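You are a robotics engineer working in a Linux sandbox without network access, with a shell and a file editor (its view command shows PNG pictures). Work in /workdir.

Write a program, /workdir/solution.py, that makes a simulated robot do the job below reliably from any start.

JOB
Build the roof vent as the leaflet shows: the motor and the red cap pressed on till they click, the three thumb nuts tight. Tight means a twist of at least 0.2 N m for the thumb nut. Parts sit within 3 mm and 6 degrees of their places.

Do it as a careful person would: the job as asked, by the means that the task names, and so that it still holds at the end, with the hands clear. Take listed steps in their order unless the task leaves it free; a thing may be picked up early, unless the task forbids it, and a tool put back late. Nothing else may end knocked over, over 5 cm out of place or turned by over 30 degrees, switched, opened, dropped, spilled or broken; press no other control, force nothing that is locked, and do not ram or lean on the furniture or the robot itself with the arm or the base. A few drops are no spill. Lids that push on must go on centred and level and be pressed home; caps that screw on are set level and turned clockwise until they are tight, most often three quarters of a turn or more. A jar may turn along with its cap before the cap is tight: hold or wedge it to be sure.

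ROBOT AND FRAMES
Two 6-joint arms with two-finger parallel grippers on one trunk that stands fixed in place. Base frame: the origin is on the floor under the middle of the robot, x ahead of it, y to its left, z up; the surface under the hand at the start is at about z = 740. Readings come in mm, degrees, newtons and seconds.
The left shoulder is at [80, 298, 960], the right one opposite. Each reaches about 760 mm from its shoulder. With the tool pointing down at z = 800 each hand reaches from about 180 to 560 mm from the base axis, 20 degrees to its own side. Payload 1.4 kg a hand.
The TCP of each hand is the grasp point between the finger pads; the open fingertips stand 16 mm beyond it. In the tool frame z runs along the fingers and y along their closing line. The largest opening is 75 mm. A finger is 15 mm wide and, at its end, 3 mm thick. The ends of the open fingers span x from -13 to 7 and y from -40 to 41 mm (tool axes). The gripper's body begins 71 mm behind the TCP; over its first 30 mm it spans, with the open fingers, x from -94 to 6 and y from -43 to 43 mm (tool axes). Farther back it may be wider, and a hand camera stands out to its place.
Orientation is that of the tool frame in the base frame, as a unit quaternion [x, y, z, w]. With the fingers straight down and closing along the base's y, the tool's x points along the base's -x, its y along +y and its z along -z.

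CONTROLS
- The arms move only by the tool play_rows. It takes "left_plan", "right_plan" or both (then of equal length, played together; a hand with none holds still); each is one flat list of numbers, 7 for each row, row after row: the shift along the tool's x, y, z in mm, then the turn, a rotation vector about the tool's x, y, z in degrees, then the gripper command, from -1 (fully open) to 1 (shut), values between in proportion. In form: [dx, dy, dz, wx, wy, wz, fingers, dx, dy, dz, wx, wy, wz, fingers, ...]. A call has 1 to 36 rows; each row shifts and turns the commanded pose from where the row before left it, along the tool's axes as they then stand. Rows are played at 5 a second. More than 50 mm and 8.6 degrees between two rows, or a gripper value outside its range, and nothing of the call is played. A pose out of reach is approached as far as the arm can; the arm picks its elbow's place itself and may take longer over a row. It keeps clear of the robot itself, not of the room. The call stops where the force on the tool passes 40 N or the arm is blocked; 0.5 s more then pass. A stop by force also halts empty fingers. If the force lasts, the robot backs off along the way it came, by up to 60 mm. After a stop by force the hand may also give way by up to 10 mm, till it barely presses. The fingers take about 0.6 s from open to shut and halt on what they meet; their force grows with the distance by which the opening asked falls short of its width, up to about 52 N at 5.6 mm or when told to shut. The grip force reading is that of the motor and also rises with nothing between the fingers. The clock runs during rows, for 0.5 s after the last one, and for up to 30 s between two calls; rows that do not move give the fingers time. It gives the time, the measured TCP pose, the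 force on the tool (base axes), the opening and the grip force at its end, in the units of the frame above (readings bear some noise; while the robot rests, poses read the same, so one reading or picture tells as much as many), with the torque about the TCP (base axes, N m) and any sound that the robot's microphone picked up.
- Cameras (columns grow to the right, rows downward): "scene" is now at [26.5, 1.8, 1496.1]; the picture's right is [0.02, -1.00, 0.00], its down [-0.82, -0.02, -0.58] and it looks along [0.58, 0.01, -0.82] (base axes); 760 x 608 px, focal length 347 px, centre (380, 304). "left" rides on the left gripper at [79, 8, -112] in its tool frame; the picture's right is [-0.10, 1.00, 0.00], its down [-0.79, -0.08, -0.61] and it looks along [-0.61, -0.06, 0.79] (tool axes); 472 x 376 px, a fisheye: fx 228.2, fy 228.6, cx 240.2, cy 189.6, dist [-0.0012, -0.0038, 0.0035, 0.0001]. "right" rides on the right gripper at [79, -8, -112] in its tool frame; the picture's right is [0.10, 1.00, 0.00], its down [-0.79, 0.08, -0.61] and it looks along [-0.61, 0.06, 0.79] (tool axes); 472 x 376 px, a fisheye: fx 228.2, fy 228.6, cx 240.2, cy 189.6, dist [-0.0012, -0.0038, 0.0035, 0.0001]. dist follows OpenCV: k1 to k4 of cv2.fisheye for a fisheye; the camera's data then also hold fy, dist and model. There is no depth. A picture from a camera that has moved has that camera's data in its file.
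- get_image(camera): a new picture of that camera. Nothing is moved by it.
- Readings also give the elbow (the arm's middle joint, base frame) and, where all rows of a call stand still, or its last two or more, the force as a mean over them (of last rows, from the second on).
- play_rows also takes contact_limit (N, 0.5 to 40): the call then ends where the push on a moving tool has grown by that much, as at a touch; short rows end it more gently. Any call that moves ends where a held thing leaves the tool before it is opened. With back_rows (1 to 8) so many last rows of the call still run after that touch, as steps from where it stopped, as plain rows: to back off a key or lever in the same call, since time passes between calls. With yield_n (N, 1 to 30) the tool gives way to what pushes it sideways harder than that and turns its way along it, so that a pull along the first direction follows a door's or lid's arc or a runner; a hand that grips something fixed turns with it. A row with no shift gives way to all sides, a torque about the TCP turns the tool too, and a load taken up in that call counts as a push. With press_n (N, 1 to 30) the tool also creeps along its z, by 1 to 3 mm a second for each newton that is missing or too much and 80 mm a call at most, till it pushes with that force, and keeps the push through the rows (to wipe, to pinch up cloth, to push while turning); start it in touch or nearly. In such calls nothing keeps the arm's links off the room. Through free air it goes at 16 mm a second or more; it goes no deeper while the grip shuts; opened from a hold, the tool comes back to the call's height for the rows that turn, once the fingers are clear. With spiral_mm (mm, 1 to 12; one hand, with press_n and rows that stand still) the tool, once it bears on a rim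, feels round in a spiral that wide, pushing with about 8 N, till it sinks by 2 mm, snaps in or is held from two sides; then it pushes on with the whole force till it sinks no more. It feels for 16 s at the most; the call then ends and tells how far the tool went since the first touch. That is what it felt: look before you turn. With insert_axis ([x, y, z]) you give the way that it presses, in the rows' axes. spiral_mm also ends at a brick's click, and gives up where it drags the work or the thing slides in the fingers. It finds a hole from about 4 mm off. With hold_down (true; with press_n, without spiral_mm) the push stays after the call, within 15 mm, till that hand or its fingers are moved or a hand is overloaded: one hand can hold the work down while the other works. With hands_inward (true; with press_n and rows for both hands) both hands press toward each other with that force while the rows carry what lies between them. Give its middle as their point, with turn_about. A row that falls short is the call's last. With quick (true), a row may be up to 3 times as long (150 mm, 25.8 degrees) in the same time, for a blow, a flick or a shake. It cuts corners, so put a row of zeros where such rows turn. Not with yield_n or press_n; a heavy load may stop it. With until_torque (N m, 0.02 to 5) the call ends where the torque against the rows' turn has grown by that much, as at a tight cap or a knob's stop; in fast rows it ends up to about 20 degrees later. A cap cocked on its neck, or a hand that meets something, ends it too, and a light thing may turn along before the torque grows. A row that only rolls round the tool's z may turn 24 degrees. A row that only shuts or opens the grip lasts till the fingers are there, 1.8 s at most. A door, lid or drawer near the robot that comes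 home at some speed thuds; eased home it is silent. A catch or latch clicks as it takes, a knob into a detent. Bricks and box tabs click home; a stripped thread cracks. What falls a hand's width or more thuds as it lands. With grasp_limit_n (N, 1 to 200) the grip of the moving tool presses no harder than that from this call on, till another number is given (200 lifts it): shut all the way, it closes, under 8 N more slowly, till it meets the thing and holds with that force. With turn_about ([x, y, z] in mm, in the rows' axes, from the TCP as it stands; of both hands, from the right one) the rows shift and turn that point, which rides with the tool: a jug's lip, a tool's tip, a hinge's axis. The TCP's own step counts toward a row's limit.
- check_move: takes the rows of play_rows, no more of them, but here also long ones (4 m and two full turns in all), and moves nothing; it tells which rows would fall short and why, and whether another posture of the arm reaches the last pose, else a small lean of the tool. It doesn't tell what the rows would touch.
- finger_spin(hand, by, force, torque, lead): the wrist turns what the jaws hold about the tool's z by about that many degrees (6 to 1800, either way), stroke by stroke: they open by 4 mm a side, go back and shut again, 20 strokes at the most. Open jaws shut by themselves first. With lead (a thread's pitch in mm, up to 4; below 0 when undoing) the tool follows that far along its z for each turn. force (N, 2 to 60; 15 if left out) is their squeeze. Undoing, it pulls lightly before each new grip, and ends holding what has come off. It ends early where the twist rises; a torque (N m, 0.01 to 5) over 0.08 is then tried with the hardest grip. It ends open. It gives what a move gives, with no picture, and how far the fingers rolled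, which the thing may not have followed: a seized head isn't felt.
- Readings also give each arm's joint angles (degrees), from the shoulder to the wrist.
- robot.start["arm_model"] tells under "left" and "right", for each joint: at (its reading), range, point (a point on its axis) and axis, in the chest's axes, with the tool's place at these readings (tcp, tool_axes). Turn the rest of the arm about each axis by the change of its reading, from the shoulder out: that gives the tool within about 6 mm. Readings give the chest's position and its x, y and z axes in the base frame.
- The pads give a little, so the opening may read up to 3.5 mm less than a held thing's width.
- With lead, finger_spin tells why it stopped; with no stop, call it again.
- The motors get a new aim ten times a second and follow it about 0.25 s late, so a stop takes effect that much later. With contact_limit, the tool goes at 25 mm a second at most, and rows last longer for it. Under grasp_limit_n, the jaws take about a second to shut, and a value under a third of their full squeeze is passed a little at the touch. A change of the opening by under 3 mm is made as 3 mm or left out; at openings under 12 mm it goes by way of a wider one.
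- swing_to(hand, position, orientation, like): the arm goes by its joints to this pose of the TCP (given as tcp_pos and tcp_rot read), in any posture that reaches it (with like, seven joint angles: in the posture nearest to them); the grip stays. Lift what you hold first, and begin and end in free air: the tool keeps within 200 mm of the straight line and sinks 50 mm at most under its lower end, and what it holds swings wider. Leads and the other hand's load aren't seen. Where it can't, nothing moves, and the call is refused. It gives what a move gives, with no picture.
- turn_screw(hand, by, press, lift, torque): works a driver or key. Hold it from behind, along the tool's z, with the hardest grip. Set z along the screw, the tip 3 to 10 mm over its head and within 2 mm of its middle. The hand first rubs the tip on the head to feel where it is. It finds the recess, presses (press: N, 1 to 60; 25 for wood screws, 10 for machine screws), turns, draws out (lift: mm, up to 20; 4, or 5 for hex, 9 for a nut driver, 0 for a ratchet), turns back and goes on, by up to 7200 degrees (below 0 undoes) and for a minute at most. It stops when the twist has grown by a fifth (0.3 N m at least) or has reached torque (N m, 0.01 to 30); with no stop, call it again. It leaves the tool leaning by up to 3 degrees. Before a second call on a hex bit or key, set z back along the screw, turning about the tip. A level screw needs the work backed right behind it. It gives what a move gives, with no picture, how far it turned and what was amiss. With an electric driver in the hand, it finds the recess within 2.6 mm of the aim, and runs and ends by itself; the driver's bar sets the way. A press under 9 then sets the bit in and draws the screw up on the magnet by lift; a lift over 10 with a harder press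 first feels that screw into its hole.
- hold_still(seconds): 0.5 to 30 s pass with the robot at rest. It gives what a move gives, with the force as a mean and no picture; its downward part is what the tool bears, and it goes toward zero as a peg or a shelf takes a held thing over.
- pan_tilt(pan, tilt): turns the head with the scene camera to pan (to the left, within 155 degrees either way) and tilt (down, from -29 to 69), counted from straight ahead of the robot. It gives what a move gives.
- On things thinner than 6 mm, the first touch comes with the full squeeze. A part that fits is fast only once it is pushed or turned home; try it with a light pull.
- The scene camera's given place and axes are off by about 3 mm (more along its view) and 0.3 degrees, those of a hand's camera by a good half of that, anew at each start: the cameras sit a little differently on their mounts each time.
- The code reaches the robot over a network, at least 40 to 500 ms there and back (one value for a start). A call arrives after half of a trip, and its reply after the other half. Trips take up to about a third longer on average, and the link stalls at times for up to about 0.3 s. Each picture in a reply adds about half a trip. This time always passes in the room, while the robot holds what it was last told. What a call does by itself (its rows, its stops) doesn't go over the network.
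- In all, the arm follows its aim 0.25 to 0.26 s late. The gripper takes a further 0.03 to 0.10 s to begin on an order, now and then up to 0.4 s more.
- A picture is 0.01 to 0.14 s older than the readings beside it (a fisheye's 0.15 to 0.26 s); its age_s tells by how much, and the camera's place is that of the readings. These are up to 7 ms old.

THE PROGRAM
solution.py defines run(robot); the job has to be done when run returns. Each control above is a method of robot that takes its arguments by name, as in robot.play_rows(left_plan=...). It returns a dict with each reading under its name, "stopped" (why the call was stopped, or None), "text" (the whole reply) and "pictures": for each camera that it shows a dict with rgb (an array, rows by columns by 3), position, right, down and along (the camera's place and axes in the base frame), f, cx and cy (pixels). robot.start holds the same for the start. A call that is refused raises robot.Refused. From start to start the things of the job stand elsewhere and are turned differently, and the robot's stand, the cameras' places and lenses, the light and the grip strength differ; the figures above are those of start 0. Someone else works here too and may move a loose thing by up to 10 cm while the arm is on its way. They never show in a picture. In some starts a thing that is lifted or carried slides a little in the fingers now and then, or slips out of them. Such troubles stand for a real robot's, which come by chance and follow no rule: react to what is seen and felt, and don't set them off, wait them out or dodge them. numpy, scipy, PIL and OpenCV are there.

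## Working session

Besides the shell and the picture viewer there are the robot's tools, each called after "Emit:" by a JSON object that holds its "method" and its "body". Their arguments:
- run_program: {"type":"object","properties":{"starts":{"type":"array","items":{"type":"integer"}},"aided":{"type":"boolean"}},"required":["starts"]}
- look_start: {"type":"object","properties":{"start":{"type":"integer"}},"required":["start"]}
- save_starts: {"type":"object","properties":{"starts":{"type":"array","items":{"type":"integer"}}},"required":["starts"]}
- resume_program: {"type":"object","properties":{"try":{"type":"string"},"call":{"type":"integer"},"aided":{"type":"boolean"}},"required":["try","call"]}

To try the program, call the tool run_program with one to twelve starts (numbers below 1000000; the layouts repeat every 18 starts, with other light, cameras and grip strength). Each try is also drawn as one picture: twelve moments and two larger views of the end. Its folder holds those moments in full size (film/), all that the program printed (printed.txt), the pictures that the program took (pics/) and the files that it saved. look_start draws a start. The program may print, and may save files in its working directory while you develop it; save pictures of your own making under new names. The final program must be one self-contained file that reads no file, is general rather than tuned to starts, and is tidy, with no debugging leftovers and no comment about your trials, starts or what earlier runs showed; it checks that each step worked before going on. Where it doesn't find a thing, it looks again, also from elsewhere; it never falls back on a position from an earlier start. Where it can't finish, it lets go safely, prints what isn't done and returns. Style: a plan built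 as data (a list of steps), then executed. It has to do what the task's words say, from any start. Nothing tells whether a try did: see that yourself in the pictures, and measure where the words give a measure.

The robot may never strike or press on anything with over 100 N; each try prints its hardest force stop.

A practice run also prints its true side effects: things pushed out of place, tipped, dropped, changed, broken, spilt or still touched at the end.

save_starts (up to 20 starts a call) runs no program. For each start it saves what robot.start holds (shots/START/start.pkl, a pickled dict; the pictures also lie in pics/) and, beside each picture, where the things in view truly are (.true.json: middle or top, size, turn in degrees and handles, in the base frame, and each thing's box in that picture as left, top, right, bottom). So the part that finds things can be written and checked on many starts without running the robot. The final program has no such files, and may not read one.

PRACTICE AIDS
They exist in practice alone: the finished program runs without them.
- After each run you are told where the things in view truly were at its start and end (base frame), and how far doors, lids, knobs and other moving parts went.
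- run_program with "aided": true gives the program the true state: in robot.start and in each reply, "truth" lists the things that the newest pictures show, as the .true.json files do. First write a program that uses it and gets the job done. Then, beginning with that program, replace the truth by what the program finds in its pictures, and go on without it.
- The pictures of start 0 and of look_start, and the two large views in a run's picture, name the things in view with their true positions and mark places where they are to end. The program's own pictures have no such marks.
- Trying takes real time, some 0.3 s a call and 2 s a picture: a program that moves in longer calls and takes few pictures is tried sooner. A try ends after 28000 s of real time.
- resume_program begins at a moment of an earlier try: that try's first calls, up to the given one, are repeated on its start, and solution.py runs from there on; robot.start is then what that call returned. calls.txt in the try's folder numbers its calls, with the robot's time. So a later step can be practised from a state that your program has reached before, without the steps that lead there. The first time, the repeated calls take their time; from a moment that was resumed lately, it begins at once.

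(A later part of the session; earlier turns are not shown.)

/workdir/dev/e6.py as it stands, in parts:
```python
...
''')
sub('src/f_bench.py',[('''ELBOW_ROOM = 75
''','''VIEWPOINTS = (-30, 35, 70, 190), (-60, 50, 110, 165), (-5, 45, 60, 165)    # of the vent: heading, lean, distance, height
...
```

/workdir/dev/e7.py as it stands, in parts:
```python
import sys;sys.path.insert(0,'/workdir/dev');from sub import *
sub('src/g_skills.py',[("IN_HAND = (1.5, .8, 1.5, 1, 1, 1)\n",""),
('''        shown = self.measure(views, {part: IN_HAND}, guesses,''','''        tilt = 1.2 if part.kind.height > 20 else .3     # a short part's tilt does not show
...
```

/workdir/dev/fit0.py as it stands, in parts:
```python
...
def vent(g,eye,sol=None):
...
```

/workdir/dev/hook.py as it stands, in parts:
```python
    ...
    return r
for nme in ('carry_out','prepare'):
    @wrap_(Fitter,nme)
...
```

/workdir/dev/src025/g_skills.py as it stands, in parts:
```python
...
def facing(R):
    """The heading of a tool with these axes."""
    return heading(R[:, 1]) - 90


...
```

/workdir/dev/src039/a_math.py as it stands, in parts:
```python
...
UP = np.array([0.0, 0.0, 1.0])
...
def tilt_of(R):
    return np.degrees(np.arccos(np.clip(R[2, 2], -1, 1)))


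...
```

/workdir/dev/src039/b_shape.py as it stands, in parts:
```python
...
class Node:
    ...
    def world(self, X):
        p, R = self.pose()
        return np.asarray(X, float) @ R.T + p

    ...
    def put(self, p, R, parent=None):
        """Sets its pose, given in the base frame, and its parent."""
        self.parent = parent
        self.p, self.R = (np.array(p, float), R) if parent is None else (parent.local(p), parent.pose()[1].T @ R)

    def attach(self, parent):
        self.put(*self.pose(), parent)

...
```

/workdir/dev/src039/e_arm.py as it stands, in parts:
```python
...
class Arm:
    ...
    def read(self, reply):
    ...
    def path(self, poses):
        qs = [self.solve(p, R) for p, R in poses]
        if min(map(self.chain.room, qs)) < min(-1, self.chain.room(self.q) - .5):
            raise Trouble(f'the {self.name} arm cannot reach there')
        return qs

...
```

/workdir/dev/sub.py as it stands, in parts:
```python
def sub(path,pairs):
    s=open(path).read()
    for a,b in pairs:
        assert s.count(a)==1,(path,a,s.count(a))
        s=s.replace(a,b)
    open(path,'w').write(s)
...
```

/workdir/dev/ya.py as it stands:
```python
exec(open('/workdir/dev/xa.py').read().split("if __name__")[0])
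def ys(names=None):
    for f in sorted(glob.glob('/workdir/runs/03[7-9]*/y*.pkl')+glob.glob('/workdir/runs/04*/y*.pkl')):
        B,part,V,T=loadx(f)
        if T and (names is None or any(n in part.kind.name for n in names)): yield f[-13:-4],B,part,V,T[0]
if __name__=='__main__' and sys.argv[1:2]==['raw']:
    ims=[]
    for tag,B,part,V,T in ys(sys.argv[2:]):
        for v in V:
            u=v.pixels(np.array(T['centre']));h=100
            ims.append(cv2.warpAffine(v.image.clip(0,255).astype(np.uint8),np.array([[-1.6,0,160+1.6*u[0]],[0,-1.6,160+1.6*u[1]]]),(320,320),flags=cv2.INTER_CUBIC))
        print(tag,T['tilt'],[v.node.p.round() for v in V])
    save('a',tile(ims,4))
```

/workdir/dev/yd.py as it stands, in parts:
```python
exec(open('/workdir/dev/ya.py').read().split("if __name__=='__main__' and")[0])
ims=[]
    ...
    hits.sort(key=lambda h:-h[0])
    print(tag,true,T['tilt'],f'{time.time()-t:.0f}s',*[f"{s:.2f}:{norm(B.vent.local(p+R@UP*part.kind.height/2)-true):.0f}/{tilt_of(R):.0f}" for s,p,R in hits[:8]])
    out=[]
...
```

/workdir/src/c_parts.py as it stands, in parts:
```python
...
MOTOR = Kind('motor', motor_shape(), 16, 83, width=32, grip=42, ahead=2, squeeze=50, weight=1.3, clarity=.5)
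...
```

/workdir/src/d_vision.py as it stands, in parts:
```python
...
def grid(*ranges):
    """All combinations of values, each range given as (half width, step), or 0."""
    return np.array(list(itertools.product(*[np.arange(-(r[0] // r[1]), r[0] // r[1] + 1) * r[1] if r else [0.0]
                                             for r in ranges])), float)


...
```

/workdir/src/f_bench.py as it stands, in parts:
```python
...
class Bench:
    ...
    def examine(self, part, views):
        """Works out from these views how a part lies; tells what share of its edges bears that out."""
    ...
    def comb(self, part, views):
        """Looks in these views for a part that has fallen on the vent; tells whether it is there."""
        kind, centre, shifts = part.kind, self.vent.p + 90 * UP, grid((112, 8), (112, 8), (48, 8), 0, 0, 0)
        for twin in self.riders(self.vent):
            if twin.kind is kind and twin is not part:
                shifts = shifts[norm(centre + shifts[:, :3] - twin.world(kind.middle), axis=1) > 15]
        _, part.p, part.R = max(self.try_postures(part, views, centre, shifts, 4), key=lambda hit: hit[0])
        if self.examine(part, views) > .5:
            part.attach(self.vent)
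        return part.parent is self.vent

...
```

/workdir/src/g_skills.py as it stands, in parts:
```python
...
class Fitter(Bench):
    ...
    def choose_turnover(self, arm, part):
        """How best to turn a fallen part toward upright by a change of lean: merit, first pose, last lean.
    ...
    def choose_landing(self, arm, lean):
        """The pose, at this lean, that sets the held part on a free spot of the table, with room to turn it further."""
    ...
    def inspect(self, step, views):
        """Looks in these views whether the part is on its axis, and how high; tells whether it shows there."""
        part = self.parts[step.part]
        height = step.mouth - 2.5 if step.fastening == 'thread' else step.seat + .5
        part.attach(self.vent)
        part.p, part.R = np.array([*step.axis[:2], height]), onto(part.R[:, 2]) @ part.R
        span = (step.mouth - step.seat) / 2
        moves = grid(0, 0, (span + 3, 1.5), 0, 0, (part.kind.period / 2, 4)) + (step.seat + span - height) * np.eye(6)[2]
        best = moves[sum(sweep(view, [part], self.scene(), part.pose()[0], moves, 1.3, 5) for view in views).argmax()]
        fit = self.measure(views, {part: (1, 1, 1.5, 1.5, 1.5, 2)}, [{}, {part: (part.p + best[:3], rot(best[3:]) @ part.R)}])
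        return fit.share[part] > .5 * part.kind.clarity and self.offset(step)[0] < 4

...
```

View /workdir/v/a.png

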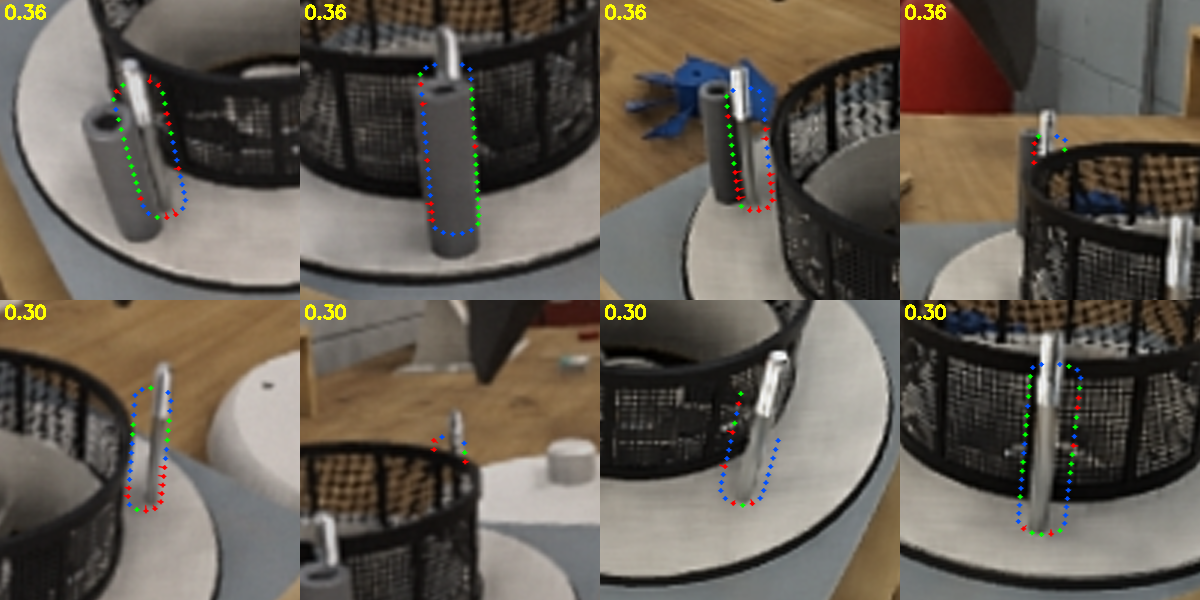

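```bash
cd /workdir; export OMP_NUM_THREADS=1 OPENBLAS_NUM_THREADS=1; python - <<'E'
import sys; sys.path.insert(0,'dev')
from sub import sub,cut
sub('src/g_skills.py',[("fit.share[part] > .5 * part.kind.clarity and self.offset","fit.share[part] > .45 and self.offset")])
E
cat > dev/ye.py <<'E'
exec(open('/workdir/dev/ya.py').read().split("if __name__=='__main__' and")[0])
k=int(sys.argv[1])
for j,(tag,B,part,V,T) in enumerate(c for c in ys() if c[0] in('223/y0104','224/y0041','226/y0042','222/y0139','229/y0308','227/y0158')):
    if j%2!=k: continue
    t=time.time();part.attach(None);oe=B.examine;S=[];B.examine=lambda *a:(S.append(oe(*a)),S[-1])[1];r=B.comb(part,V);out=''
    if r:
        for A in B.arms:
            o=B.choose_turnover(A,part);out+=f' {A.name[0]}:{o[0]:.0f}'
            if len(o)>1:
                pose=part.pose();A.hand.put(*o[1:3]);part.attach(A.hand);A.held=part
                try: p,R=B.choose_landing(A,o[3]);out+=f' land {p.round()} az{facing(R):.0f}'
                except Trouble as e: out+=str(e)
                A.held=None;part.put(*pose,B.vent)
    print(tag,part.kind.name,T['tilt'],r,round(S[0],2),(part.world(UP*part.kind.height/2)-T['centre']).round(),round(tilt_of(part.pose()[1])),out,f'{time.time()-t:.0f}s',flush=True)
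E
(timeout 500 python dev/ye.py 0 > /tmp/o0 & timeout 500 python dev/ye.py 1 > /tmp/o1 & wait); cat /tmp/o0 /tmp/o1; bash dev/mk.sh dev/drop4.py
```

```text
222/y0139 red cap 87 False 0.05 [  57. -147.  110.] 180  25s
224/y0041 motor 58 False 0.49 [ 14.  -0. -18.] 124  110s
227/y0158 thumb nut 6 True 0.61 [ 1.  1. -2.] 0  l:17 land [350. 400. 756.] az60 r:0 land [350. -50. 756.] az-240 55s
223/y0104 sleeve 0 True 0.83 [ 7.  2. -1.] 0  l:27 land [390.  50. 775.] az-120 r:11 land [ 350. -150.  772.] az-260 33s
226/y0042 motor 63 True 0.51 [-9.  2. -3.] 145  l:-99 r:-15 land [350. -50. 808.] az-240 122s
229/y0308 fan wheel 71 False 0.43 [ 2.  5. -1.] 70  174s
```

```bash
cd /workdir; export OMP_NUM_THREADS=1 OPENBLAS_NUM_THREADS=1; python - <<'E'
import sys; sys.path.insert(0,'dev')
from sub import sub,cut
sub('src/f_bench.py',[("""        kind, centre, shifts = part.kind, self.vent.p + 90 * UP, grid((112, 8), (112, 8), (48, 8), 0, 0, 0)
""","""        kind, centre, shifts = part.kind, self.vent.p + 90 * UP, grid((112, 8), (112, 8), (48, 8), 0, 0, 0)
        if kind is MOTOR:       # bare steel does not stand out against the duct
            return False
"""),("self.examine(part, views) > .5:","self.examine(part, views) > .6 * kind.clarity:")])
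E
bash dev/mk.sh dev/drop4.py
```

```text
(no output)
```

Emit:
{"method": "run_program", "body": {"starts": [252,253,254,255,256,257,258,259,260,261,262,263], "aided": true}}

```text
start 252: the program ran to its end; ended at 261 s after 104 calls; force stops 0; side effects: none; picture: runs/040_start252/film.png
truly, at the start (base frame, mm): fan wheel middle [627.0, 190.0, 752.0], turned -73.0 degrees; fly screen middle [667.0, 397.0, 764.0], turned -61.0 degrees; vent dome middle [559.0, -236.0, 768.0], turned -93.0 degrees; spacer sleeve middle [479.0, 293.0, 777.0], turned -80.0 degrees; spacer sleeve middle [488.0, 244.0, 777.0], turned -80.0 degrees; spacer sleeve middle [496.0, 195.0, 777.0], turned -80.0 degrees; fan motor middle [467.0, 344.0, 786.0], turned -80.0 degrees; shaft cap middle [411.0, 334.0, 761.0], turned -80.0 degrees; thumb nut middle [424.0, 284.0, 759.0], turned -80.0 degrees; thumb nut middle [432.0, 235.0, 759.0], turned -80.0 degrees; thumb nut middle [441.0, 185.0, 759.0], turned -80.0 degrees; parts board middle [456.0, 264.0, 752.0], turned -80.0 degrees
truly, at the end (base frame, mm): fan wheel middle [630.0, 104.0, 804.0], turned -44.0 degrees; fly screen middle [667.0, 397.0, 764.0], turned -61.0 degrees; vent dome middle [559.0, -236.0, 768.0], turned -93.0 degrees; spacer sleeve middle [479.0, 293.0, 777.0], turned -80.0 degrees; spacer sleeve middle [487.0, 244.0, 777.0], turned -80.0 degrees; spacer sleeve middle [496.0, 195.0, 777.0], turned -80.0 degrees; fan motor middle [579.0, 0.0, 796.0], turned -129.0 degrees; shaft cap middle [411.0, 334.0, 761.0], turned -80.0 degrees; thumb nut middle [424.0, 284.0, 759.0], turned -80.0 degrees; thumb nut middle [432.0, 235.0, 759.0], turned -80.0 degrees; thumb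 nut middle [441.0, 185.0, 759.0], turned -80.0 degrees; parts board middle [456.0, 264.0, 752.0], turned -80.0 degrees
wheel: the fan wheel is not where it was; trying again
wheel: dropped; trying again
wheel: no hand reaches both the fan wheel and its seat; trying again
wheel: no hand reaches both the fan wheel and its seat; trying again

start 253: the program ran to its end; ended at 317 s after 144 calls; force stops 0; side effects: none; picture: runs/040_start253/film.png
truly, at the start (base frame, mm): fan wheel middle [665.0, 218.0, 752.0], turned -97.0 degrees; fly screen middle [686.0, 395.0, 764.0], turned -65.0 degrees; vent dome middle [583.0, -308.0, 768.0], turned -98.0 degrees; spacer sleeve middle [525.0, 264.0, 777.0], turned -93.0 degrees; spacer sleeve middle [523.0, 214.0, 777.0], turned -93.0 degrees; spacer sleeve middle [520.0, 164.0, 777.0], turned -93.0 degrees; fan motor middle [524.0, 316.0, 786.0], turned -93.0 degrees; shaft cap middle [468.0, 319.0, 761.0], turned -93.0 degrees; thumb nut middle [469.0, 267.0, 759.0], turned -93.0 degrees; thumb nut middle [467.0, 217.0, 759.0], turned -93.0 degrees; thumb nut middle [464.0, 167.0, 759.0], turned -93.0 degrees; parts board middle [496.0, 240.0, 752.0], turned -93.0 degrees
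truly, at the end (base frame, mm): fan wheel middle [578.0, 1.0, 814.0], turned -35.0 degrees; fly screen middle [686.0, 395.0, 764.0], turned -65.0 degrees; vent dome middle [583.0, -308.0, 768.0], turned -98.0 degrees; spacer sleeve middle [525.0, 264.0, 777.0], turned -93.0 degrees; spacer sleeve middle [523.0, 214.0, 777.0], turned -93.0 degrees; spacer sleeve middle [520.0, 164.0, 777.0], turned -93.0 degrees; fan motor middle [579.0, 0.0, 796.0], turned -125.0 degrees; shaft cap middle [467.0, 319.0, 761.0], turned -93.0 degrees; thumb nut middle [469.0, 267.0, 759.0], turned -93.0 degrees; thumb nut middle [467.0, 217.0, 759.0], turned -93.0 degrees; thumb nut middle [464.0, 167.0, 759.0], turned -93.0 degrees; parts board middle [496.0, 240.0, 752.0], turned -93.0 degrees
wheel: dropped; trying again
wheel: the fan wheel is not where it was; trying again

start 254: the program ran to its end; ended at 437 s after 159 calls; force stops 0; side effects: none; picture: runs/040_start254/film.png
truly, at the start (base frame, mm): fan wheel middle [639.0, 223.0, 752.0], turned -90.0 degrees; fly screen middle [631.0, 372.0, 764.0], turned -77.0 degrees; vent dome middle [504.0, -244.0, 768.0], turned -72.0 degrees; spacer sleeve middle [509.0, 304.0, 777.0], turned -92.0 degrees; spacer sleeve middle [507.0, 254.0, 777.0], turned -92.0 degrees; spacer sleeve middle [506.0, 204.0, 777.0], turned -92.0 degrees; fan motor middle [507.0, 356.0, 786.0], turned -92.0 degrees; shaft cap middle [451.0, 358.0, 761.0], turned -92.0 degrees; thumb nut middle [453.0, 306.0, 759.0], turned -92.0 degrees; thumb nut middle [451.0, 256.0, 759.0], turned -92.0 degrees; thumb nut middle [450.0, 206.0, 759.0], turned -92.0 degrees; parts board middle [480.0, 280.0, 752.0], turned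 -92.0 degrees
truly, at the end (base frame, mm): fan wheel middle [580.0, 1.0, 814.0], turned -131.0 degrees; fly screen middle [631.0, 372.0, 764.0], turned -77.0 degrees; vent dome middle [504.0, -244.0, 768.0], turned -72.0 degrees; spacer sleeve middle [509.0, 304.0, 777.0], turned -92.0 degrees; spacer sleeve middle [507.0, 254.0, 777.0], turned -92.0 degrees; spacer sleeve middle [506.0, 204.0, 777.0], turned -92.0 degrees; fan motor middle [579.0, 0.0, 796.0], turned -90.0 degrees; shaft cap middle [450.0, 358.0, 761.0], turned -92.0 degrees; thumb nut middle [453.0, 306.0, 759.0], turned -92.0 degrees; thumb nut middle [451.0, 256.0, 759.0], turned -92.0 degrees; thumb nut middle [450.0, 206.0, 759.0], turned -92.0 degrees; parts board middle [480.0, 280.0, 752.0], turned -92.0 degrees
motor: the motor slipped out of the fingers; trying again
wheel: dropped; trying again
wheel: the fan wheel is not where it was; trying again

start 255: the program ran to its end; ended at 499 s after 187 calls; force stops 0; side effects: none; picture: runs/040_start255/film.png
truly, at the start (base frame, mm): fan wheel middle [667.0, 209.0, 752.0], turned -80.0 degrees; fly screen middle [611.0, 363.0, 764.0], turned -78.0 degrees; vent dome middle [561.0, -284.0, 768.0], turned -88.0 degrees; spacer sleeve middle [494.0, 260.0, 777.0], turned -89.0 degrees; spacer sleeve middle [494.0, 210.0, 777.0], turned -89.0 degrees; spacer sleeve middle [495.0, 160.0, 777.0], turned -89.0 degrees; fan motor middle [489.0, 312.0, 786.0], turned -89.0 degrees; shaft cap middle [433.0, 311.0, 761.0], turned -89.0 degrees; thumb nut middle [438.0, 260.0, 759.0], turned -89.0 degrees; thumb nut middle [438.0, 210.0, 759.0], turned -89.0 degrees; thumb nut middle [439.0, 160.0, 759.0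], turned -89.0 degrees; parts board middle [466.0, 235.0, 752.0], turned -89.0 degrees
truly, at the end (base frame, mm): fan wheel middle [579.0, 0.0, 814.0], turned 149.0 degrees; fly screen middle [611.0, 363.0, 764.0], turned -78.0 degrees; vent dome middle [561.0, -284.0, 768.0], turned -88.0 degrees; spacer sleeve middle [494.0, 260.0, 777.0], turned -89.0 degrees; spacer sleeve middle [494.0, 210.0, 777.0], turned -89.0 degrees; spacer sleeve middle [495.0, 160.0, 777.0], turned -89.0 degrees; fan motor middle [579.0, 0.0, 796.0], turned -121.0 degrees; shaft cap middle [433.0, 311.0, 761.0], turned -89.0 degrees; thumb nut middle [438.0, 260.0, 759.0], turned -89.0 degrees; thumb nut middle [438.0, 210.0, 759.0], turned -89.0 degrees; thumb nut middle [439.0, 160.0, 759.0], turned -89.0 degrees; parts board middle [466.0, 235.0, 752.0], turned -89.0 degrees
wheel: dropped; trying again
wheel: the jaws missed the fan wheel; trying again
wheel: the fan wheel is not where it was; trying again

start 256: the program ran to its end; ended at 620 s after 223 calls; force stops 0; side effects: none; picture: runs/040_start256/film.png
truly, at the start (base frame, mm): fan wheel middle [561.0, 177.0, 752.0], turned -113.0 degrees; fly screen middle [577.0, 393.0, 764.0], turned -59.0 degrees; vent dome middle [548.0, -306.0, 768.0], turned -63.0 degrees; spacer sleeve middle [441.0, 291.0, 777.0], turned -91.0 degrees; spacer sleeve middle [440.0, 241.0, 777.0], turned -91.0 degrees; spacer sleeve middle [439.0, 191.0, 777.0], turned -91.0 degrees; fan motor middle [438.0, 343.0, 786.0], turned -91.0 degrees; shaft cap middle [382.0, 344.0, 761.0], turned -91.0 degrees; thumb nut middle [385.0, 292.0, 759.0], turned -91.0 degrees; thumb nut middle [384.0, 242.0,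 759.0], turned -91.0 degrees; thumb nut middle [383.0, 192.0, 759.0], turned -91.0 degrees; parts board middle [413.0, 266.0, 752.0], turned -91.0 degrees
truly, at the end (base frame, mm): fan wheel middle [561.0, 178.0, 752.0], turned -113.0 degrees; fly screen middle [580.0, 0.0, 820.0], turned 4.0 degrees; vent dome middle [548.0, -306.0, 768.0], turned -63.0 degrees; spacer sleeve middle [441.0, 290.0, 777.0], turned -91.0 degrees; spacer sleeve middle [541.0, 67.0, 821.0], turned -113.0 degrees; spacer sleeve middle [439.0, 190.0, 777.0], turned -91.0 degrees; fan motor middle [438.0, 343.0, 786.0], turned -91.0 degrees; shaft cap middle [382.0, 344.0, 761.0], turned -91.0 degrees; thumb nut middle [385.0, 292.0, 759.0], turned -91.0 degrees; thumb nut middle [384.0, 242.0, 759.0], turned -91.0 degrees; thumb nut middle [383.0, 192.0, 759.0], turned -91.0 degrees; parts board middle [412.0, 266.0, 752.0], turned -91.0 degrees
screen: dropped; trying again
screen: the fly screen is not where it was; trying again
sleeve 1: dropped; trying again

start 257: the program ran to its end; ended at 501 s after 194 calls; force stops 0; side effects: none; picture: runs/040_start257/film.png
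truly, at the start (base frame, mm): fan wheel middle [701.0, 193.0, 752.0], turned -115.0 degrees; fly screen middle [713.0, 383.0, 764.0], turned -51.0 degrees; vent dome middle [513.0, -254.0, 768.0], turned -111.0 degrees; spacer sleeve middle [438.0, 264.0, 777.0], turned -61.0 degrees; spacer sleeve middle [463.0, 221.0, 777.0], turned -61.0 degrees; spacer sleeve middle [487.0, 177.0, 777.0], turned -61.0 degrees; fan motor middle [409.0, 308.0, 786.0], turned -61.0 degrees; shaft cap middle [360.0, 281.0, 761.0], turned -61.0 degrees; thumb nut middle [389.0, 237.0, 759.0], turned -61.0 degrees; thumb nut middle [414.0, 194.0, 759.0], turned -61.0 degrees; thumb nut middle [438.0, 150.0, 759.0], turned -61.0 degrees; parts board middle [426.0, 229.0, 752.0], turned -61.0 degrees
truly, at the end (base frame, mm): fan wheel middle [701.0, 193.0, 752.0], turned -115.0 degrees; fly screen middle [713.0, 383.0, 764.0], turned -51.0 degrees; vent dome middle [574.0, -141.0, 819.0], turned -99.0 degrees; spacer sleeve middle [540.0, -66.0, 821.0], turned -115.0 degrees; spacer sleeve middle [541.0, 67.0, 821.0], turned -55.0 degrees; spacer sleeve middle [656.0, 0.0, 821.0], turned -97.0 degrees; fan motor middle [409.0, 308.0, 786.0], turned -61.0 degrees; shaft cap middle [360.0, 281.0, 761.0], turned -61.0 degrees; thumb nut middle [389.0, 237.0, 759.0], turned -61.0 degrees; thumb nut middle [414.0, 194.0, 759.0], turned -61.0 degrees; thumb nut middle [438.0, 150.0, 759.0], turned -61.0 degrees; parts board middle [426.0, 229.0, 752.0], turned -61.0 degrees
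dome: dropped; trying again
dome: the dome is nowhere to be seen; trying again
dome: the dome is nowhere to be seen; trying again
dome: the dome is nowhere to be seen; trying again

start 258: the program ran to its end; ended at 352 s after 150 calls; force stops 0; side effects: none; picture: runs/040_start258/film.png
truly, at the start (base frame, mm): fan wheel middle [659.0, 207.0, 752.0], turned -86.0 degrees; fly screen middle [686.0, 367.0, 764.0], turned -58.0 degrees; vent dome middle [513.0, -282.0, 768.0], turned -113.0 degrees; spacer sleeve middle [538.0, 279.0, 777.0], turned -92.0 degrees; spacer sleeve middle [536.0, 229.0, 777.0], turned -92.0 degrees; spacer sleeve middle [534.0, 179.0, 777.0], turned -92.0 degrees; fan motor middle [536.0, 331.0, 786.0], turned -92.0 degrees; shaft cap middle [480.0, 334.0, 761.0], turned -92.0 degrees; thumb nut middle [482.0, 282.0, 759.0], turned -92.0 degrees; thumb nut middle [480.0, 232.0, 759.0], turned -92.0 degrees; thumb nut middle [478.0, 182.0, 759.0], turned -92.0 degrees; parts board middle [509.0, 256.0, 752.0], turned -92.0 degrees
truly, at the end (base frame, mm): fan wheel middle [579.0, 0.0, 814.0], turned -131.0 degrees; fly screen middle [686.0, 367.0, 764.0], turned -58.0 degrees; vent dome middle [513.0, -282.0, 768.0], turned -113.0 degrees; spacer sleeve middle [538.0, 279.0, 777.0], turned -92.0 degrees; spacer sleeve middle [536.0, 229.0, 777.0], turned -92.0 degrees; spacer sleeve middle [534.0, 179.0, 777.0], turned -92.0 degrees; fan motor middle [579.0, 0.0, 796.0], turned -90.0 degrees; shaft cap middle [531.0, 57.0, 805.0], turned 153.0 degrees; thumb nut middle [482.0, 282.0, 759.0], turned -92.0 degrees; thumb nut middle [480.0, 232.0, 759.0], turned -92.0 degrees; thumb nut middle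 [478.0, 182.0, 759.0], turned -92.0 degrees; parts board middle [509.0, 256.0, 752.0], turned -92.0 degrees
wheel: the fan wheel is hard to reach from this side; trying again
cap: dropped; trying again
cap: the left arm cannot reach there; trying again
cap: the left arm cannot reach there; trying again
cap: the left arm cannot reach there; trying again

start 259: the program ran to its end; ended at 249 s after 117 calls; force stops 0; side effects: none; picture: runs/040_start259/film.png
truly, at the start (base frame, mm): fan wheel middle [621.0, 217.0, 752.0], turned -107.0 degrees; fly screen middle [705.0, 368.0, 764.0], turned -102.0 degrees; vent dome middle [506.0, -245.0, 768.0], turned -79.0 degrees; spacer sleeve middle [444.0, 258.0, 777.0], turned -116.0 degrees; spacer sleeve middle [423.0, 213.0, 777.0], turned -116.0 degrees; spacer sleeve middle [401.0, 167.0, 777.0], turned -116.0 degrees; fan motor middle [463.0, 306.0, 786.0], turned -116.0 degrees; shaft cap middle [413.0, 330.0, 761.0], turned -116.0 degrees; thumb nut middle [394.0, 282.0, 759.0], turned -116.0 degrees; thumb nut middle [372.0, 237.0, 759.0], turned -116.0 degrees; thumb nut middle [350.0, 192.0, 759.0], turned -116.0 degrees; parts board middle [408.0, 247.0, 752.0], turned -116.0 degrees
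truly, at the end (base frame, mm): fan wheel middle [579.0, 0.0, 814.0], turned -140.0 degrees; fly screen middle [580.0, 0.0, 820.0], turned -150.0 degrees; vent dome middle [506.0, -245.0, 768.0], turned -79.0 degrees; spacer sleeve middle [444.0, 258.0, 777.0], turned -116.0 degrees; spacer sleeve middle [422.0, 213.0, 777.0], turned -116.0 degrees; spacer sleeve middle [401.0, 167.0, 777.0], turned -116.0 degrees; fan motor middle [579.0, 0.0, 796.0], turned -139.0 degrees; shaft cap middle [412.0, 330.0, 761.0], turned -116.0 degrees; thumb nut middle [394.0, 282.0, 759.0], turned -116.0 degrees; thumb nut middle [372.0, 237.0, 759.0], turned -116.0 degrees; thumb nut middle [350.0, 192.0, 759.0], turned -116.0 degrees; parts board middle [408.0, 247.0, 752.0], turned -116.0 degrees
screen: dropped; trying again

start 260: the program ran to its end; ended at 724 s after 339 calls; force stops 0; side effects: none; picture: runs/040_start260/film.png
truly, at the start (base frame, mm): fan wheel middle [668.0, 184.0, 752.0], turned -87.0 degrees; fly screen middle [702.0, 356.0, 764.0], turned -77.0 degrees; vent dome middle [533.0, -286.0, 768.0], turned -109.0 degrees; spacer sleeve middle [536.0, 294.0, 777.0], turned -99.0 degrees; spacer sleeve middle [529.0, 244.0, 777.0], turned -99.0 degrees; spacer sleeve middle [521.0, 195.0, 777.0], turned -99.0 degrees; fan motor middle [540.0, 346.0, 786.0], turned -99.0 degrees; shaft cap middle [485.0, 354.0, 761.0], turned -99.0 degrees; thumb nut middle [481.0, 302.0, 759.0], turned -99.0 degrees; thumb nut middle [473.0, 253.0, 759.0], turned -99.0 degrees; thumb nut middle [466.0, 204.0, 759.0], turned -99.0 degrees; parts board middle [505.0, 273.0, 752.0], turned -99.0 degrees
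truly, at the end (base frame, mm): fan wheel middle [668.0, 184.0, 752.0], turned -87.0 degrees; fly screen middle [702.0, 356.0, 764.0], turned -77.0 degrees; vent dome middle [579.0, 0.0, 854.0], turned -90.0 degrees; spacer sleeve middle [540.0, -66.0, 821.0], turned -136.0 degrees; fan motor middle [539.0, 346.0, 786.0], turned -99.0 degrees; shaft cap middle [484.0, 355.0, 761.0], turned -99.0 degrees; thumb nut middle [480.0, 303.0, 759.0], turned -99.0 degrees; thumb nut middle [471.0, 253.0, 759.0], turned -99.0 degrees; thumb nut middle [365.0, 71.0, 747.0], turned -168.0 degrees; parts board middle [503.0, 273.0, 752.0], turned -99.0 degrees
nut 0: dropped; trying again
nut 0: the thumb nut has rolled away; trying again
nut 0: the nut does not catch on its stud; trying again
nut 0: the nut does not catch on its stud; trying again

start 261: the program ran to its end; ended at 923 s after 398 calls; force stops 0; side effects: none; picture: runs/040_start261/film.png
truly, at the start (base frame, mm): fan wheel middle [615.0, 181.0, 752.0], turned -80.0 degrees; fly screen middle [641.0, 380.0, 764.0], turned -76.0 degrees; vent dome middle [454.0, -272.0, 768.0], turned -104.0 degrees; spacer sleeve middle [456.0, 311.0, 777.0], turned -80.0 degrees; spacer sleeve middle [465.0, 262.0, 777.0], turned -80.0 degrees; spacer sleeve middle [474.0, 212.0, 777.0], turned -80.0 degrees; fan motor middle [443.0, 361.0, 786.0], turned -80.0 degrees; shaft cap middle [388.0, 352.0, 761.0], turned -80.0 degrees; thumb nut middle [401.0, 301.0, 759.0], turned -80.0 degrees; thumb nut middle [410.0, 252.0, 759.0], turned -80.0 degrees; thumb nut middle [419.0, 203.0, 759.0], turned -80.0 degrees; parts board middle [433.0, 281.0, 752.0], turned -80.0 degrees
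truly, at the end (base frame, mm): fan wheel middle [615.0, 181.0, 752.0], turned -80.0 degrees; fly screen middle [641.0, 380.0, 764.0], turned -76.0 degrees; vent dome middle [579.0, -1.0, 854.0], turned -90.0 degrees; spacer sleeve middle [541.0, -66.0, 821.0], turned -119.0 degrees; fan motor middle [443.0, 361.0, 786.0], turned -80.0 degrees; shaft cap middle [388.0, 352.0, 761.0], turned -80.0 degrees; thumb nut middle [401.0, 301.0, 759.0], turned -80.0 degrees; thumb nut middle [540.0, 67.0, 861.0], turned -4.0 degrees; thumb nut middle [418.0, 203.0, 759.0], turned -80.0 degrees; parts board middle [433.0, 281.0, 752.0], turned -80.0 degrees
nut 1: dropped; trying again
nut 1: the thumb nut does not go in; trying again

start 262: the program ran to its end; ended at 574 s after 221 calls; force stops 0; side effects: none; picture: runs/040_start262/film.png
truly, at the start (base frame, mm): fan wheel middle [728.0, 182.0, 752.0], turned -97.0 degrees; fly screen middle [751.0, 363.0, 764.0], turned -102.0 degrees; vent dome middle [588.0, -280.0, 768.0], turned -109.0 degrees; spacer sleeve middle [486.0, 291.0, 777.0], turned -111.0 degrees; spacer sleeve middle [468.0, 245.0, 777.0], turned -111.0 degrees; spacer sleeve middle [450.0, 198.0, 777.0], turned -111.0 degrees; fan motor middle [501.0, 341.0, 786.0], turned -111.0 degrees; shaft cap middle [449.0, 361.0, 761.0], turned -111.0 degrees; thumb nut middle [434.0, 311.0, 759.0], turned -111.0 degrees; thumb nut middle [416.0, 265.0, 759.0], turned -111.0 degrees; thumb nut middle [398.0, 218.0, 759.0], turned -111.0 degrees; parts board middle [451.0, 278.0, 752.0], turned -111.0 degrees
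truly, at the end (base frame, mm): fan wheel middle [728.0, 182.0, 752.0], turned -97.0 degrees; fly screen middle [580.0, 1.0, 820.0], turned -98.0 degrees; vent dome middle [588.0, -280.0, 768.0], turned -109.0 degrees; spacer sleeve middle [540.0, -66.0, 821.0], turned -15.0 degrees; spacer sleeve middle [468.0, 245.0, 777.0], turned -111.0 degrees; spacer sleeve middle [450.0, 198.0, 777.0], turned -111.0 degrees; fan motor middle [501.0, 341.0, 786.0], turned -111.0 degrees; shaft cap middle [449.0, 361.0, 761.0], turned -111.0 degrees; thumb nut middle [434.0, 311.0, 759.0], turned -111.0 degrees; thumb nut middle [416.0, 265.0, 759.0], turned -111.0 degrees; thumb nut middle [398.0, 218.0, 759.0], turned -111.0 degrees; parts board middle [451.0, 278.0, 752.0], turned -111.0 degrees
screen: dropped; trying again
sleeve 2: dropped; trying again

start 263: the program ran to its end; ended at 262 s after 122 calls; force stops 0; side effects: none; picture: runs/040_start263/film.png
truly, at the start (base frame, mm): fan wheel middle [641.0, 197.0, 752.0], turned -88.0 degrees; fly screen middle [728.0, 356.0, 764.0], turned -77.0 degrees; vent dome middle [555.0, -261.0, 768.0], turned -63.0 degrees; spacer sleeve middle [460.0, 270.0, 777.0], turned -111.0 degrees; spacer sleeve middle [442.0, 223.0, 777.0], turned -111.0 degrees; spacer sleeve middle [424.0, 177.0, 777.0], turned -111.0 degrees; fan motor middle [475.0, 320.0, 786.0], turned -111.0 degrees; shaft cap middle [423.0, 340.0, 761.0], turned -111.0 degrees; thumb nut middle [408.0, 290.0, 759.0], turned -111.0 degrees; thumb nut middle [390.0, 244.0, 759.0], turned -111.0 degrees; thumb nut middle [371.0, 197.0, 759.0], turned -111.0 degrees; parts board middle [425.0, 257.0, 752.0], turned -111.0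 degrees
truly, at the end (base frame, mm): fan wheel middle [579.0, 0.0, 814.0], turned -140.0 degrees; fly screen middle [728.0, 356.0, 764.0], turned -77.0 degrees; vent dome middle [555.0, -261.0, 768.0], turned -63.0 degrees; spacer sleeve middle [460.0, 270.0, 777.0], turned -111.0 degrees; spacer sleeve middle [442.0, 223.0, 777.0], turned -111.0 degrees; spacer sleeve middle [424.0, 177.0, 777.0], turned -111.0 degrees; fan motor middle [579.0, 0.0, 796.0], turned -120.0 degrees; shaft cap middle [423.0, 340.0, 761.0], turned -111.0 degrees; thumb nut middle [408.0, 290.0, 759.0], turned -111.0 degrees; thumb nut middle [390.0, 244.0, 759.0], turned -111.0 degrees; thumb nut middle [371.0, 197.0, 759.0], turned -111.0 degrees; parts board middle [425.0, 257.0, 752.0], turned -111.0 degrees
wheel: dropped; trying again
```

```bash
cd /workdir; for s in 252 253 254 255 256 257 258 260 261 262; do echo "== $s"; sed -n '/DROP/,$p' runs/040_start$s/debug.txt | grep -E "DROP|RECOVER|INSPECT|EXAMINE|SURVEY|turnover|jaws \(0|SEEN|DONE|ENOUGH|!!.*stopped|TRACE" | sed -E "s/ +/ /g; s/\[ /[/g; s/ \]/]/g; s/\. / /g; s/\.\]/]/g; s/'carry_out', //" | cut -c1-150 | head -24; done
```

```text
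== 252
[67] DROP wheel [7 0 131]
[67] RECOVER wheel Lost('dropped') ['install', 'dropper']
[82] INSPECT wheel False [0.4 89.1] seat 61.5 TRUE [630 104 64] y-44 t180 f52
[85] SURVEY wheel [681 107 740] 6 0.43
[85] RECOVER wheel Trouble('no hand reaches both the fan wheel and its seat') ['install', 'fetch', 'best']
[99] INSPECT wheel False [0.4 89.3] seat 61.5 TRUE [630 104 64] y-44 t180 f52
[102] SURVEY wheel [681 107 740] 6 0.42
[102] TRACE Traceback (most recent call last):
[102] ENOUGH -wheel
== 253
[64] DROP wheel [4 -2 129]
[64] RECOVER wheel Lost('dropped') ['install', 'dropper']
[78] INSPECT wheel False [0.4 63.6] seat 61.5 TRUE [646 164 17] y-57 t6 f-2
[81] SURVEY wheel [647 168 740] -2 0.52
[83] RECOVER wheel Lost('the fan wheel is not where it was') ['install', 'fetch', 'spot']
[98] INSPECT wheel False [0.2 63.1] seat 61.5 TRUE [646 164 17] y-57 t6 f-2
[101] SURVEY wheel [647 168 740] -2 0.52
[116] jaws (0, 40, 7) gap 28.7 grip 36.2 F [0 -1 0]
[139] INSPECT wheel True [0 61.8] seat 61.5 TRUE [578 1 74] y-35 t0 f62
[139] DONE -wheel
== 254
[81] DROP wheel [2 -3 131]
[81] RECOVER wheel Lost('dropped') ['install', 'dropper']
[95] INSPECT wheel False [1.3 61.3] seat 61.5 TRUE [595 36 77] y-137 t6 f58
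[98] SURVEY wheel [695 49 740] -20 0.18
[98] SURVEY wheel [695 49 740] 29 0.17
[98] SURVEY wheel [695 49 740] 29 0.17
[100] SURVEY wheel [692 48 740] -22 0.18
[100] SURVEY wheel [691 48 740] -21 0.18
[100] SURVEY wheel [691 48 740] -21 0.18
[102] SURVEY wheel [687 1 740] -13 0.13
[102] SURVEY wheel [687 1 740] -13 0.13
[102] SURVEY wheel [687 1 740] -13 0.13
[105] SURVEY wheel [664 113 740] -5 0.25
[105] SURVEY wheel [665 112 740] -7 0.26
[105] SURVEY wheel [665 112 740] -7 0.26
[106] EXAMINE wheel 0.64 v 4 at [594 39 817] tilt 6 err [-1 2.6 -0.4] true tilt 6 20s
[106] turnover l[28 az-43 40>43]
[106] turnover r[25 az37 50>46]
[112] jaws (0, 40, 7) gap 29.2 grip 37.2 F [1 0 1]
[114] SEEN fan wheel [352 95 765] yaw -136.0 tilt 3
[122] RECOVER wheel Lost('the fan wheel is not where it was') ['install', 'fetch', 'spot']
[125] SURVEY wheel [353 97 740] 20 0.64
[135] jaws (0, 40, 7) gap 28.5 grip 32.0 F [0 1 0]
[155] INSPECT wheel True [0.4 62.1] seat 61.5 TRUE [580 1 74] y-131 t0 f62
== 255
[60] DROP wheel [-1 -3 116]
[60] RECOVER wheel Lost('dropped') ['install', 'dropper']
[75] INSPECT wheel False [1.3 61.5] seat 61.5 TRUE [570 -26 63] y-129 t67 f5
[78] SURVEY wheel [459 143 740] 25 0.02
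[78] SURVEY wheel [592 342 740] 3 0.06
[78] SURVEY wheel [699 398 740] 3 0.06
[80] SURVEY wheel [459 143 740] 7 0.03
[80] SURVEY wheel [592 342 740] 3 0.06
[80] SURVEY wheel [592 342 740] 3 0.06
[82] SURVEY wheel [625 -107 740] 8 0.15
[82] SURVEY wheel [624 -107 740] 8 0.15
[82] SURVEY wheel [624 -107 740] 8 0.15
[85] SURVEY wheel [592 110 740] -15 0.06
[85] SURVEY wheel [595 111 740] -18 0.06
[85] SURVEY wheel [683 434 740] 19 0.10
[87] EXAMINE wheel 0.58 v 4 at [569 -25 801] tilt 67 err [-1.2 0.5 -1.9] true tilt 67 23s
[87] turnover r[4 az78 50>-17]
[99] jaws (0, 40, 7) gap 0.0 grip 31.5 F [2 1 -1]
[100] RECOVER wheel Lost('the jaws missed the fan wheel') ['install', 'fetch', 'stand_up', 'seize']
[115] INSPECT wheel False [1.4 64.1] seat 61.5 TRUE [571 -25 63] y-126 t65 f7
[118] SURVEY wheel [743 -160 740] -19 0.05
[118] SURVEY wheel [588 347 740] 5 0.06
[118] SURVEY wheel [588 347 740] 5 0.06
[120] SURVEY wheel [455 143 740] 7 0.03
== 256
[29] DROP screen [4 -0 94]
[29] RECOVER screen Lost('dropped') ['install', 'dropper']
[44] INSPECT screen False [1.3 64.2] seat 55 TRUE [594 -24 88] y-93 t7 f53
[47] SURVEY screen [733 -127 740] -4 0.15
[47] SURVEY screen [408 329 740] -4 0.17
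[47] SURVEY screen [760 -20 740] 0 0.21
[49] SURVEY screen [597 156 740] -2 0.13
[49] SURVEY screen [408 192 740] 2 0.15
[49] SURVEY screen [761 -20 740] 2 0.17
[51] SURVEY screen [658 -158 740] 4 0.27
[51] SURVEY screen [658 -158 740] 4 0.27
[51] SURVEY screen [658 -158 740] 4 0.27
[54] SURVEY screen [636 112 740] 2 0.17
[54] SURVEY screen [542 218 740] 2 0.26
[54] SURVEY screen [843 -122 740] 4 0.18
[56] EXAMINE screen 0.8 v 4 at [602 -30 828] tilt 7 err [7.7 -5.7 -0.4] true tilt 7 20s
[56] turnover l[24 az-79 40>47]
[56] turnover r[25 az-19 40>45]
[60] jaws (0, 40, 7) gap 3.3 grip 36.7 F [2 1 0]
[62] SEEN fly screen [345 56 774] yaw -30.0 tilt 1
[72] SEEN fly screen [319 5 764] yaw -30.0 tilt 0
[73] RECOVER screen Lost('the fly screen is not where it was') ['install', 'fetch', 'spot']
[77] SURVEY screen [324 0 740] 4 0.85
[86] jaws (0, 40, 7) gap 3.3 grip 36.0 F [0 0 0]
== 257
[115] DROP dome [6 5 138]
[115] RECOVER dome Lost('dropped') ['install', 'dropper']
[130] INSPECT dome False [0.7 82.1] seat 85.3 TRUE [574 -141 79] y-99 t32 f-16
[133] SURVEY dome [580 -129 740] 2 0.24
[133] SURVEY dome [609 -116 740] -2 0.23
[133] SURVEY dome [609 -116 740] -2 0.23
[135] SURVEY dome [580 -129 740] 4 0.23
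[135] SURVEY dome [608 -115 740] 4 0.21
[135] SURVEY dome [608 -115 740] 4 0.21
[137] SURVEY dome [586 -150 740] 0 0.22
[137] SURVEY dome [666 -275 740] -4 0.18
[137] SURVEY dome [664 -275 740] -4 0.18
[140] SURVEY dome [584 -121 740] 2 0.27
[140] SURVEY dome [584 -121 740] 2 0.27
[140] SURVEY dome [584 -121 740] 2 0.27
[141] EXAMINE dome 0.28 v 4 at [576 -3 788] tilt 180 err [1.8 137.6 -31.1] true tilt 32 22s
[141] RECOVER dome Lost('the dome is nowhere to be seen') ['counted', 'recover', 'search', 'find']
[155] INSPECT dome False [0.4 82.7] seat 85.3 TRUE [574 -141 79] y-99 t32 f-16
[159] SURVEY dome [580 -127 740] -4 0.24
[159] SURVEY dome [608 -115 740] 0 0.22
[159] SURVEY dome [608 -115 740] 0 0.22
[161] SURVEY dome [579 -129 740] 0 0.23
[161] SURVEY dome [608 -116 740] 0 0.21
[161] SURVEY dome [608 -116 740] 0 0.21
== 258
[91] DROP cap [1 -0 138]
[91] RECOVER cap Lost('dropped') ['install', 'dropper']
[106] INSPECT cap False [0 82.5] seat 85.5 TRUE [531 57 65] y153 t87 f52
[111] RECOVER cap Trouble('the left arm cannot reach there') ['counted', 'recover', 'search', 'find', 'lookouts', 'travel', 'route', 'line', 'path']
[125] INSPECT cap False [0 82.5] seat 85.5 TRUE [531 57 65] y153 t87 f52
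[130] RECOVER cap Trouble('the left arm cannot reach there') ['counted', 'recover', 'search', 'find', 'lookouts', 'travel', 'route', 'line', 'path']
[143] INSPECT cap False [0 82.5] seat 85.5 TRUE [531 57 65] y153 t87 f52
[148] TRACE Traceback (most recent call last):
[148] ENOUGH -cap
== 260
[167] DROP nut 0 [81 -2 153]
[167] RECOVER nut 0 Lost('dropped') ['install', 'dropper']
[184] INSPECT nut 0 False [0.4 114.6] seat 110.3 TRUE [647 8 119] y-111 t15 f107
[191] EXAMINE nut 0.14 v 2 at [767 320 744] tilt 0 err [287.5 17.3 -14.7] true tilt 0 3s
[202] EXAMINE nut 0.76 v 4 at [653 11 859] tilt 20 err [5.7 2.8 -0.4] true tilt 15 5s
[202] turnover l[20 az-30 50>30]
[207] jaws (0, 40, 7) gap 25.8 grip 33.1 F [0 0 0]
[210] SEEN thumb nut [345 143 758] yaw -158.0 tilt 5
[222] SEEN thumb nut [365 69 747] yaw -159.0 tilt 0
[233] EXAMINE nut 0.1 v 3 at [349 128 763] tilt 112 err [-16.3 59.1 15.8] true tilt 0 5s
[233] RECOVER nut 0 Lost('the thumb nut has rolled away') ['install', 'fetch', 'stand_up']
[246] EXAMINE nut 0.97 v 3 at [369 71 748] tilt 0 err [3.7 2.2 0.5] true tilt 0 6s
[254] jaws (0, 40, 7) gap 25.2 grip 36.0 F [-1 1 0]
[288] RECOVER nut 0 Trouble('the nut does not catch on its stud') ['install', 'thread']
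[321] TRACE Traceback (most recent call last):
[321] ENOUGH -nut 0
[325] SEEN thumb nut [361 72 756] yaw -168.0 tilt 7
== 261
[168] DROP nut 1 [-33 67 153]
[168] RECOVER nut 1 Lost('dropped') ['install', 'dropper']
[184] INSPECT nut 1 False [0 108.5] seat 110.3 TRUE [492 221 19] y-141 t180 f12
[194] EXAMINE nut 0.84 v 3 at [501 222 759] tilt 180 err [8.9 0.8 0.3] true tilt 180 5s
[194] turnover l[12 az76 -40>50]
[194] turnover r[-2 az56 50>50]
[206] jaws (0, 40, 7) gap 25.7 grip 37.1 F [-2 0 -1]
[209] SEEN thumb nut [346 140 828] yaw 10.0 tilt 90
[214] SEEN thumb nut [335 140 753] yaw 10.0 tilt 90
[215] SEEN thumb nut [352 142 754] yaw -170.0 tilt 90
[221] EXAMINE nut 0.92 v 3 at [361 143 753] tilt 92 err [8.6 0.6 -1] true tilt 90 6s
[221] turnover l[27 az-78 -40>50]
[221] turnover r[25 az-258 50>-40]
[227] jaws (0, 40, 7) gap 25.7 grip 37.5 F [1 0 0]
[240] EXAMINE nut 0.99 v 3 at [352 144 747] tilt 0 err [8.6 -0.5 -0] true tilt 0 5s
[250] jaws (0, 40, 7) gap 25.5 grip 39.9 F [0 -1 0]
[327] RECOVER nut 1 Trouble('the thumb nut does not go in') ['install', 'enter']
[328] SEEN thumb nut [337 144 758] yaw -85.0 tilt 2
[350] jaws (0, 40, 7) gap 25.4 grip 40.0 F [0 0 0]
[372] INSPECT nut 1 True [0.4 115.8] seat 110.3 TRUE [540 67 123] y-55 t0 f116
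[395] TRACE ~^^^^^^
[395] ENOUGH -nut 1
== 262
[29] DROP screen [5 5 106]
[29] RECOVER screen Lost('dropped') ['install', 'dropper']
[44] INSPECT screen False [1.5 63.5] seat 55 TRUE [594 24 87] y-145 t7 f54
[47] SURVEY screen [670 133 740] -4 0.13
[47] SURVEY screen [457 303 740] -2 0.19
[47] SURVEY screen [457 303 740] -2 0.19
[49] SURVEY screen [736 18 740] 2 0.17
[49] SURVEY screen [456 304 740] 0 0.19
[49] SURVEY screen [456 304 740] 0 0.19
[51] SURVEY screen [708 -68 740] 2 0.21
[51] SURVEY screen [707 -68 740] 2 0.22
[51] SURVEY screen [566 -444 740] -2 0.24
[54] SURVEY screen [652 141 740] 4 0.18
[54] SURVEY screen [652 141 740] 4 0.17
[54] SURVEY screen [430 -333 740] 4 0.23
[55] EXAMINE screen 0.82 v 4 at [602 27 827] tilt 7 err [7.6 3.2 0.2] true tilt 7 17s
[55] turnover l[29 az-63 40>37]
[55] turnover r[29 az17 50>52]
[63] jaws (0, 40, 7) gap 4.5 grip 48.5 F [-1 -1 1]
[65] SEEN fly screen [340 44 778] yaw -113.0 tilt 3
[69] SEEN fly screen [342 46 764] yaw -113.0 tilt 0
[80] jaws (0, 40, 7) gap 2.2 grip 49.9 F [0 0 0]
[100] INSPECT screen True [1.1 55.9] seat 55 TRUE [580 -1 80] y-99 t0 f56
[100] DONE -screen
```

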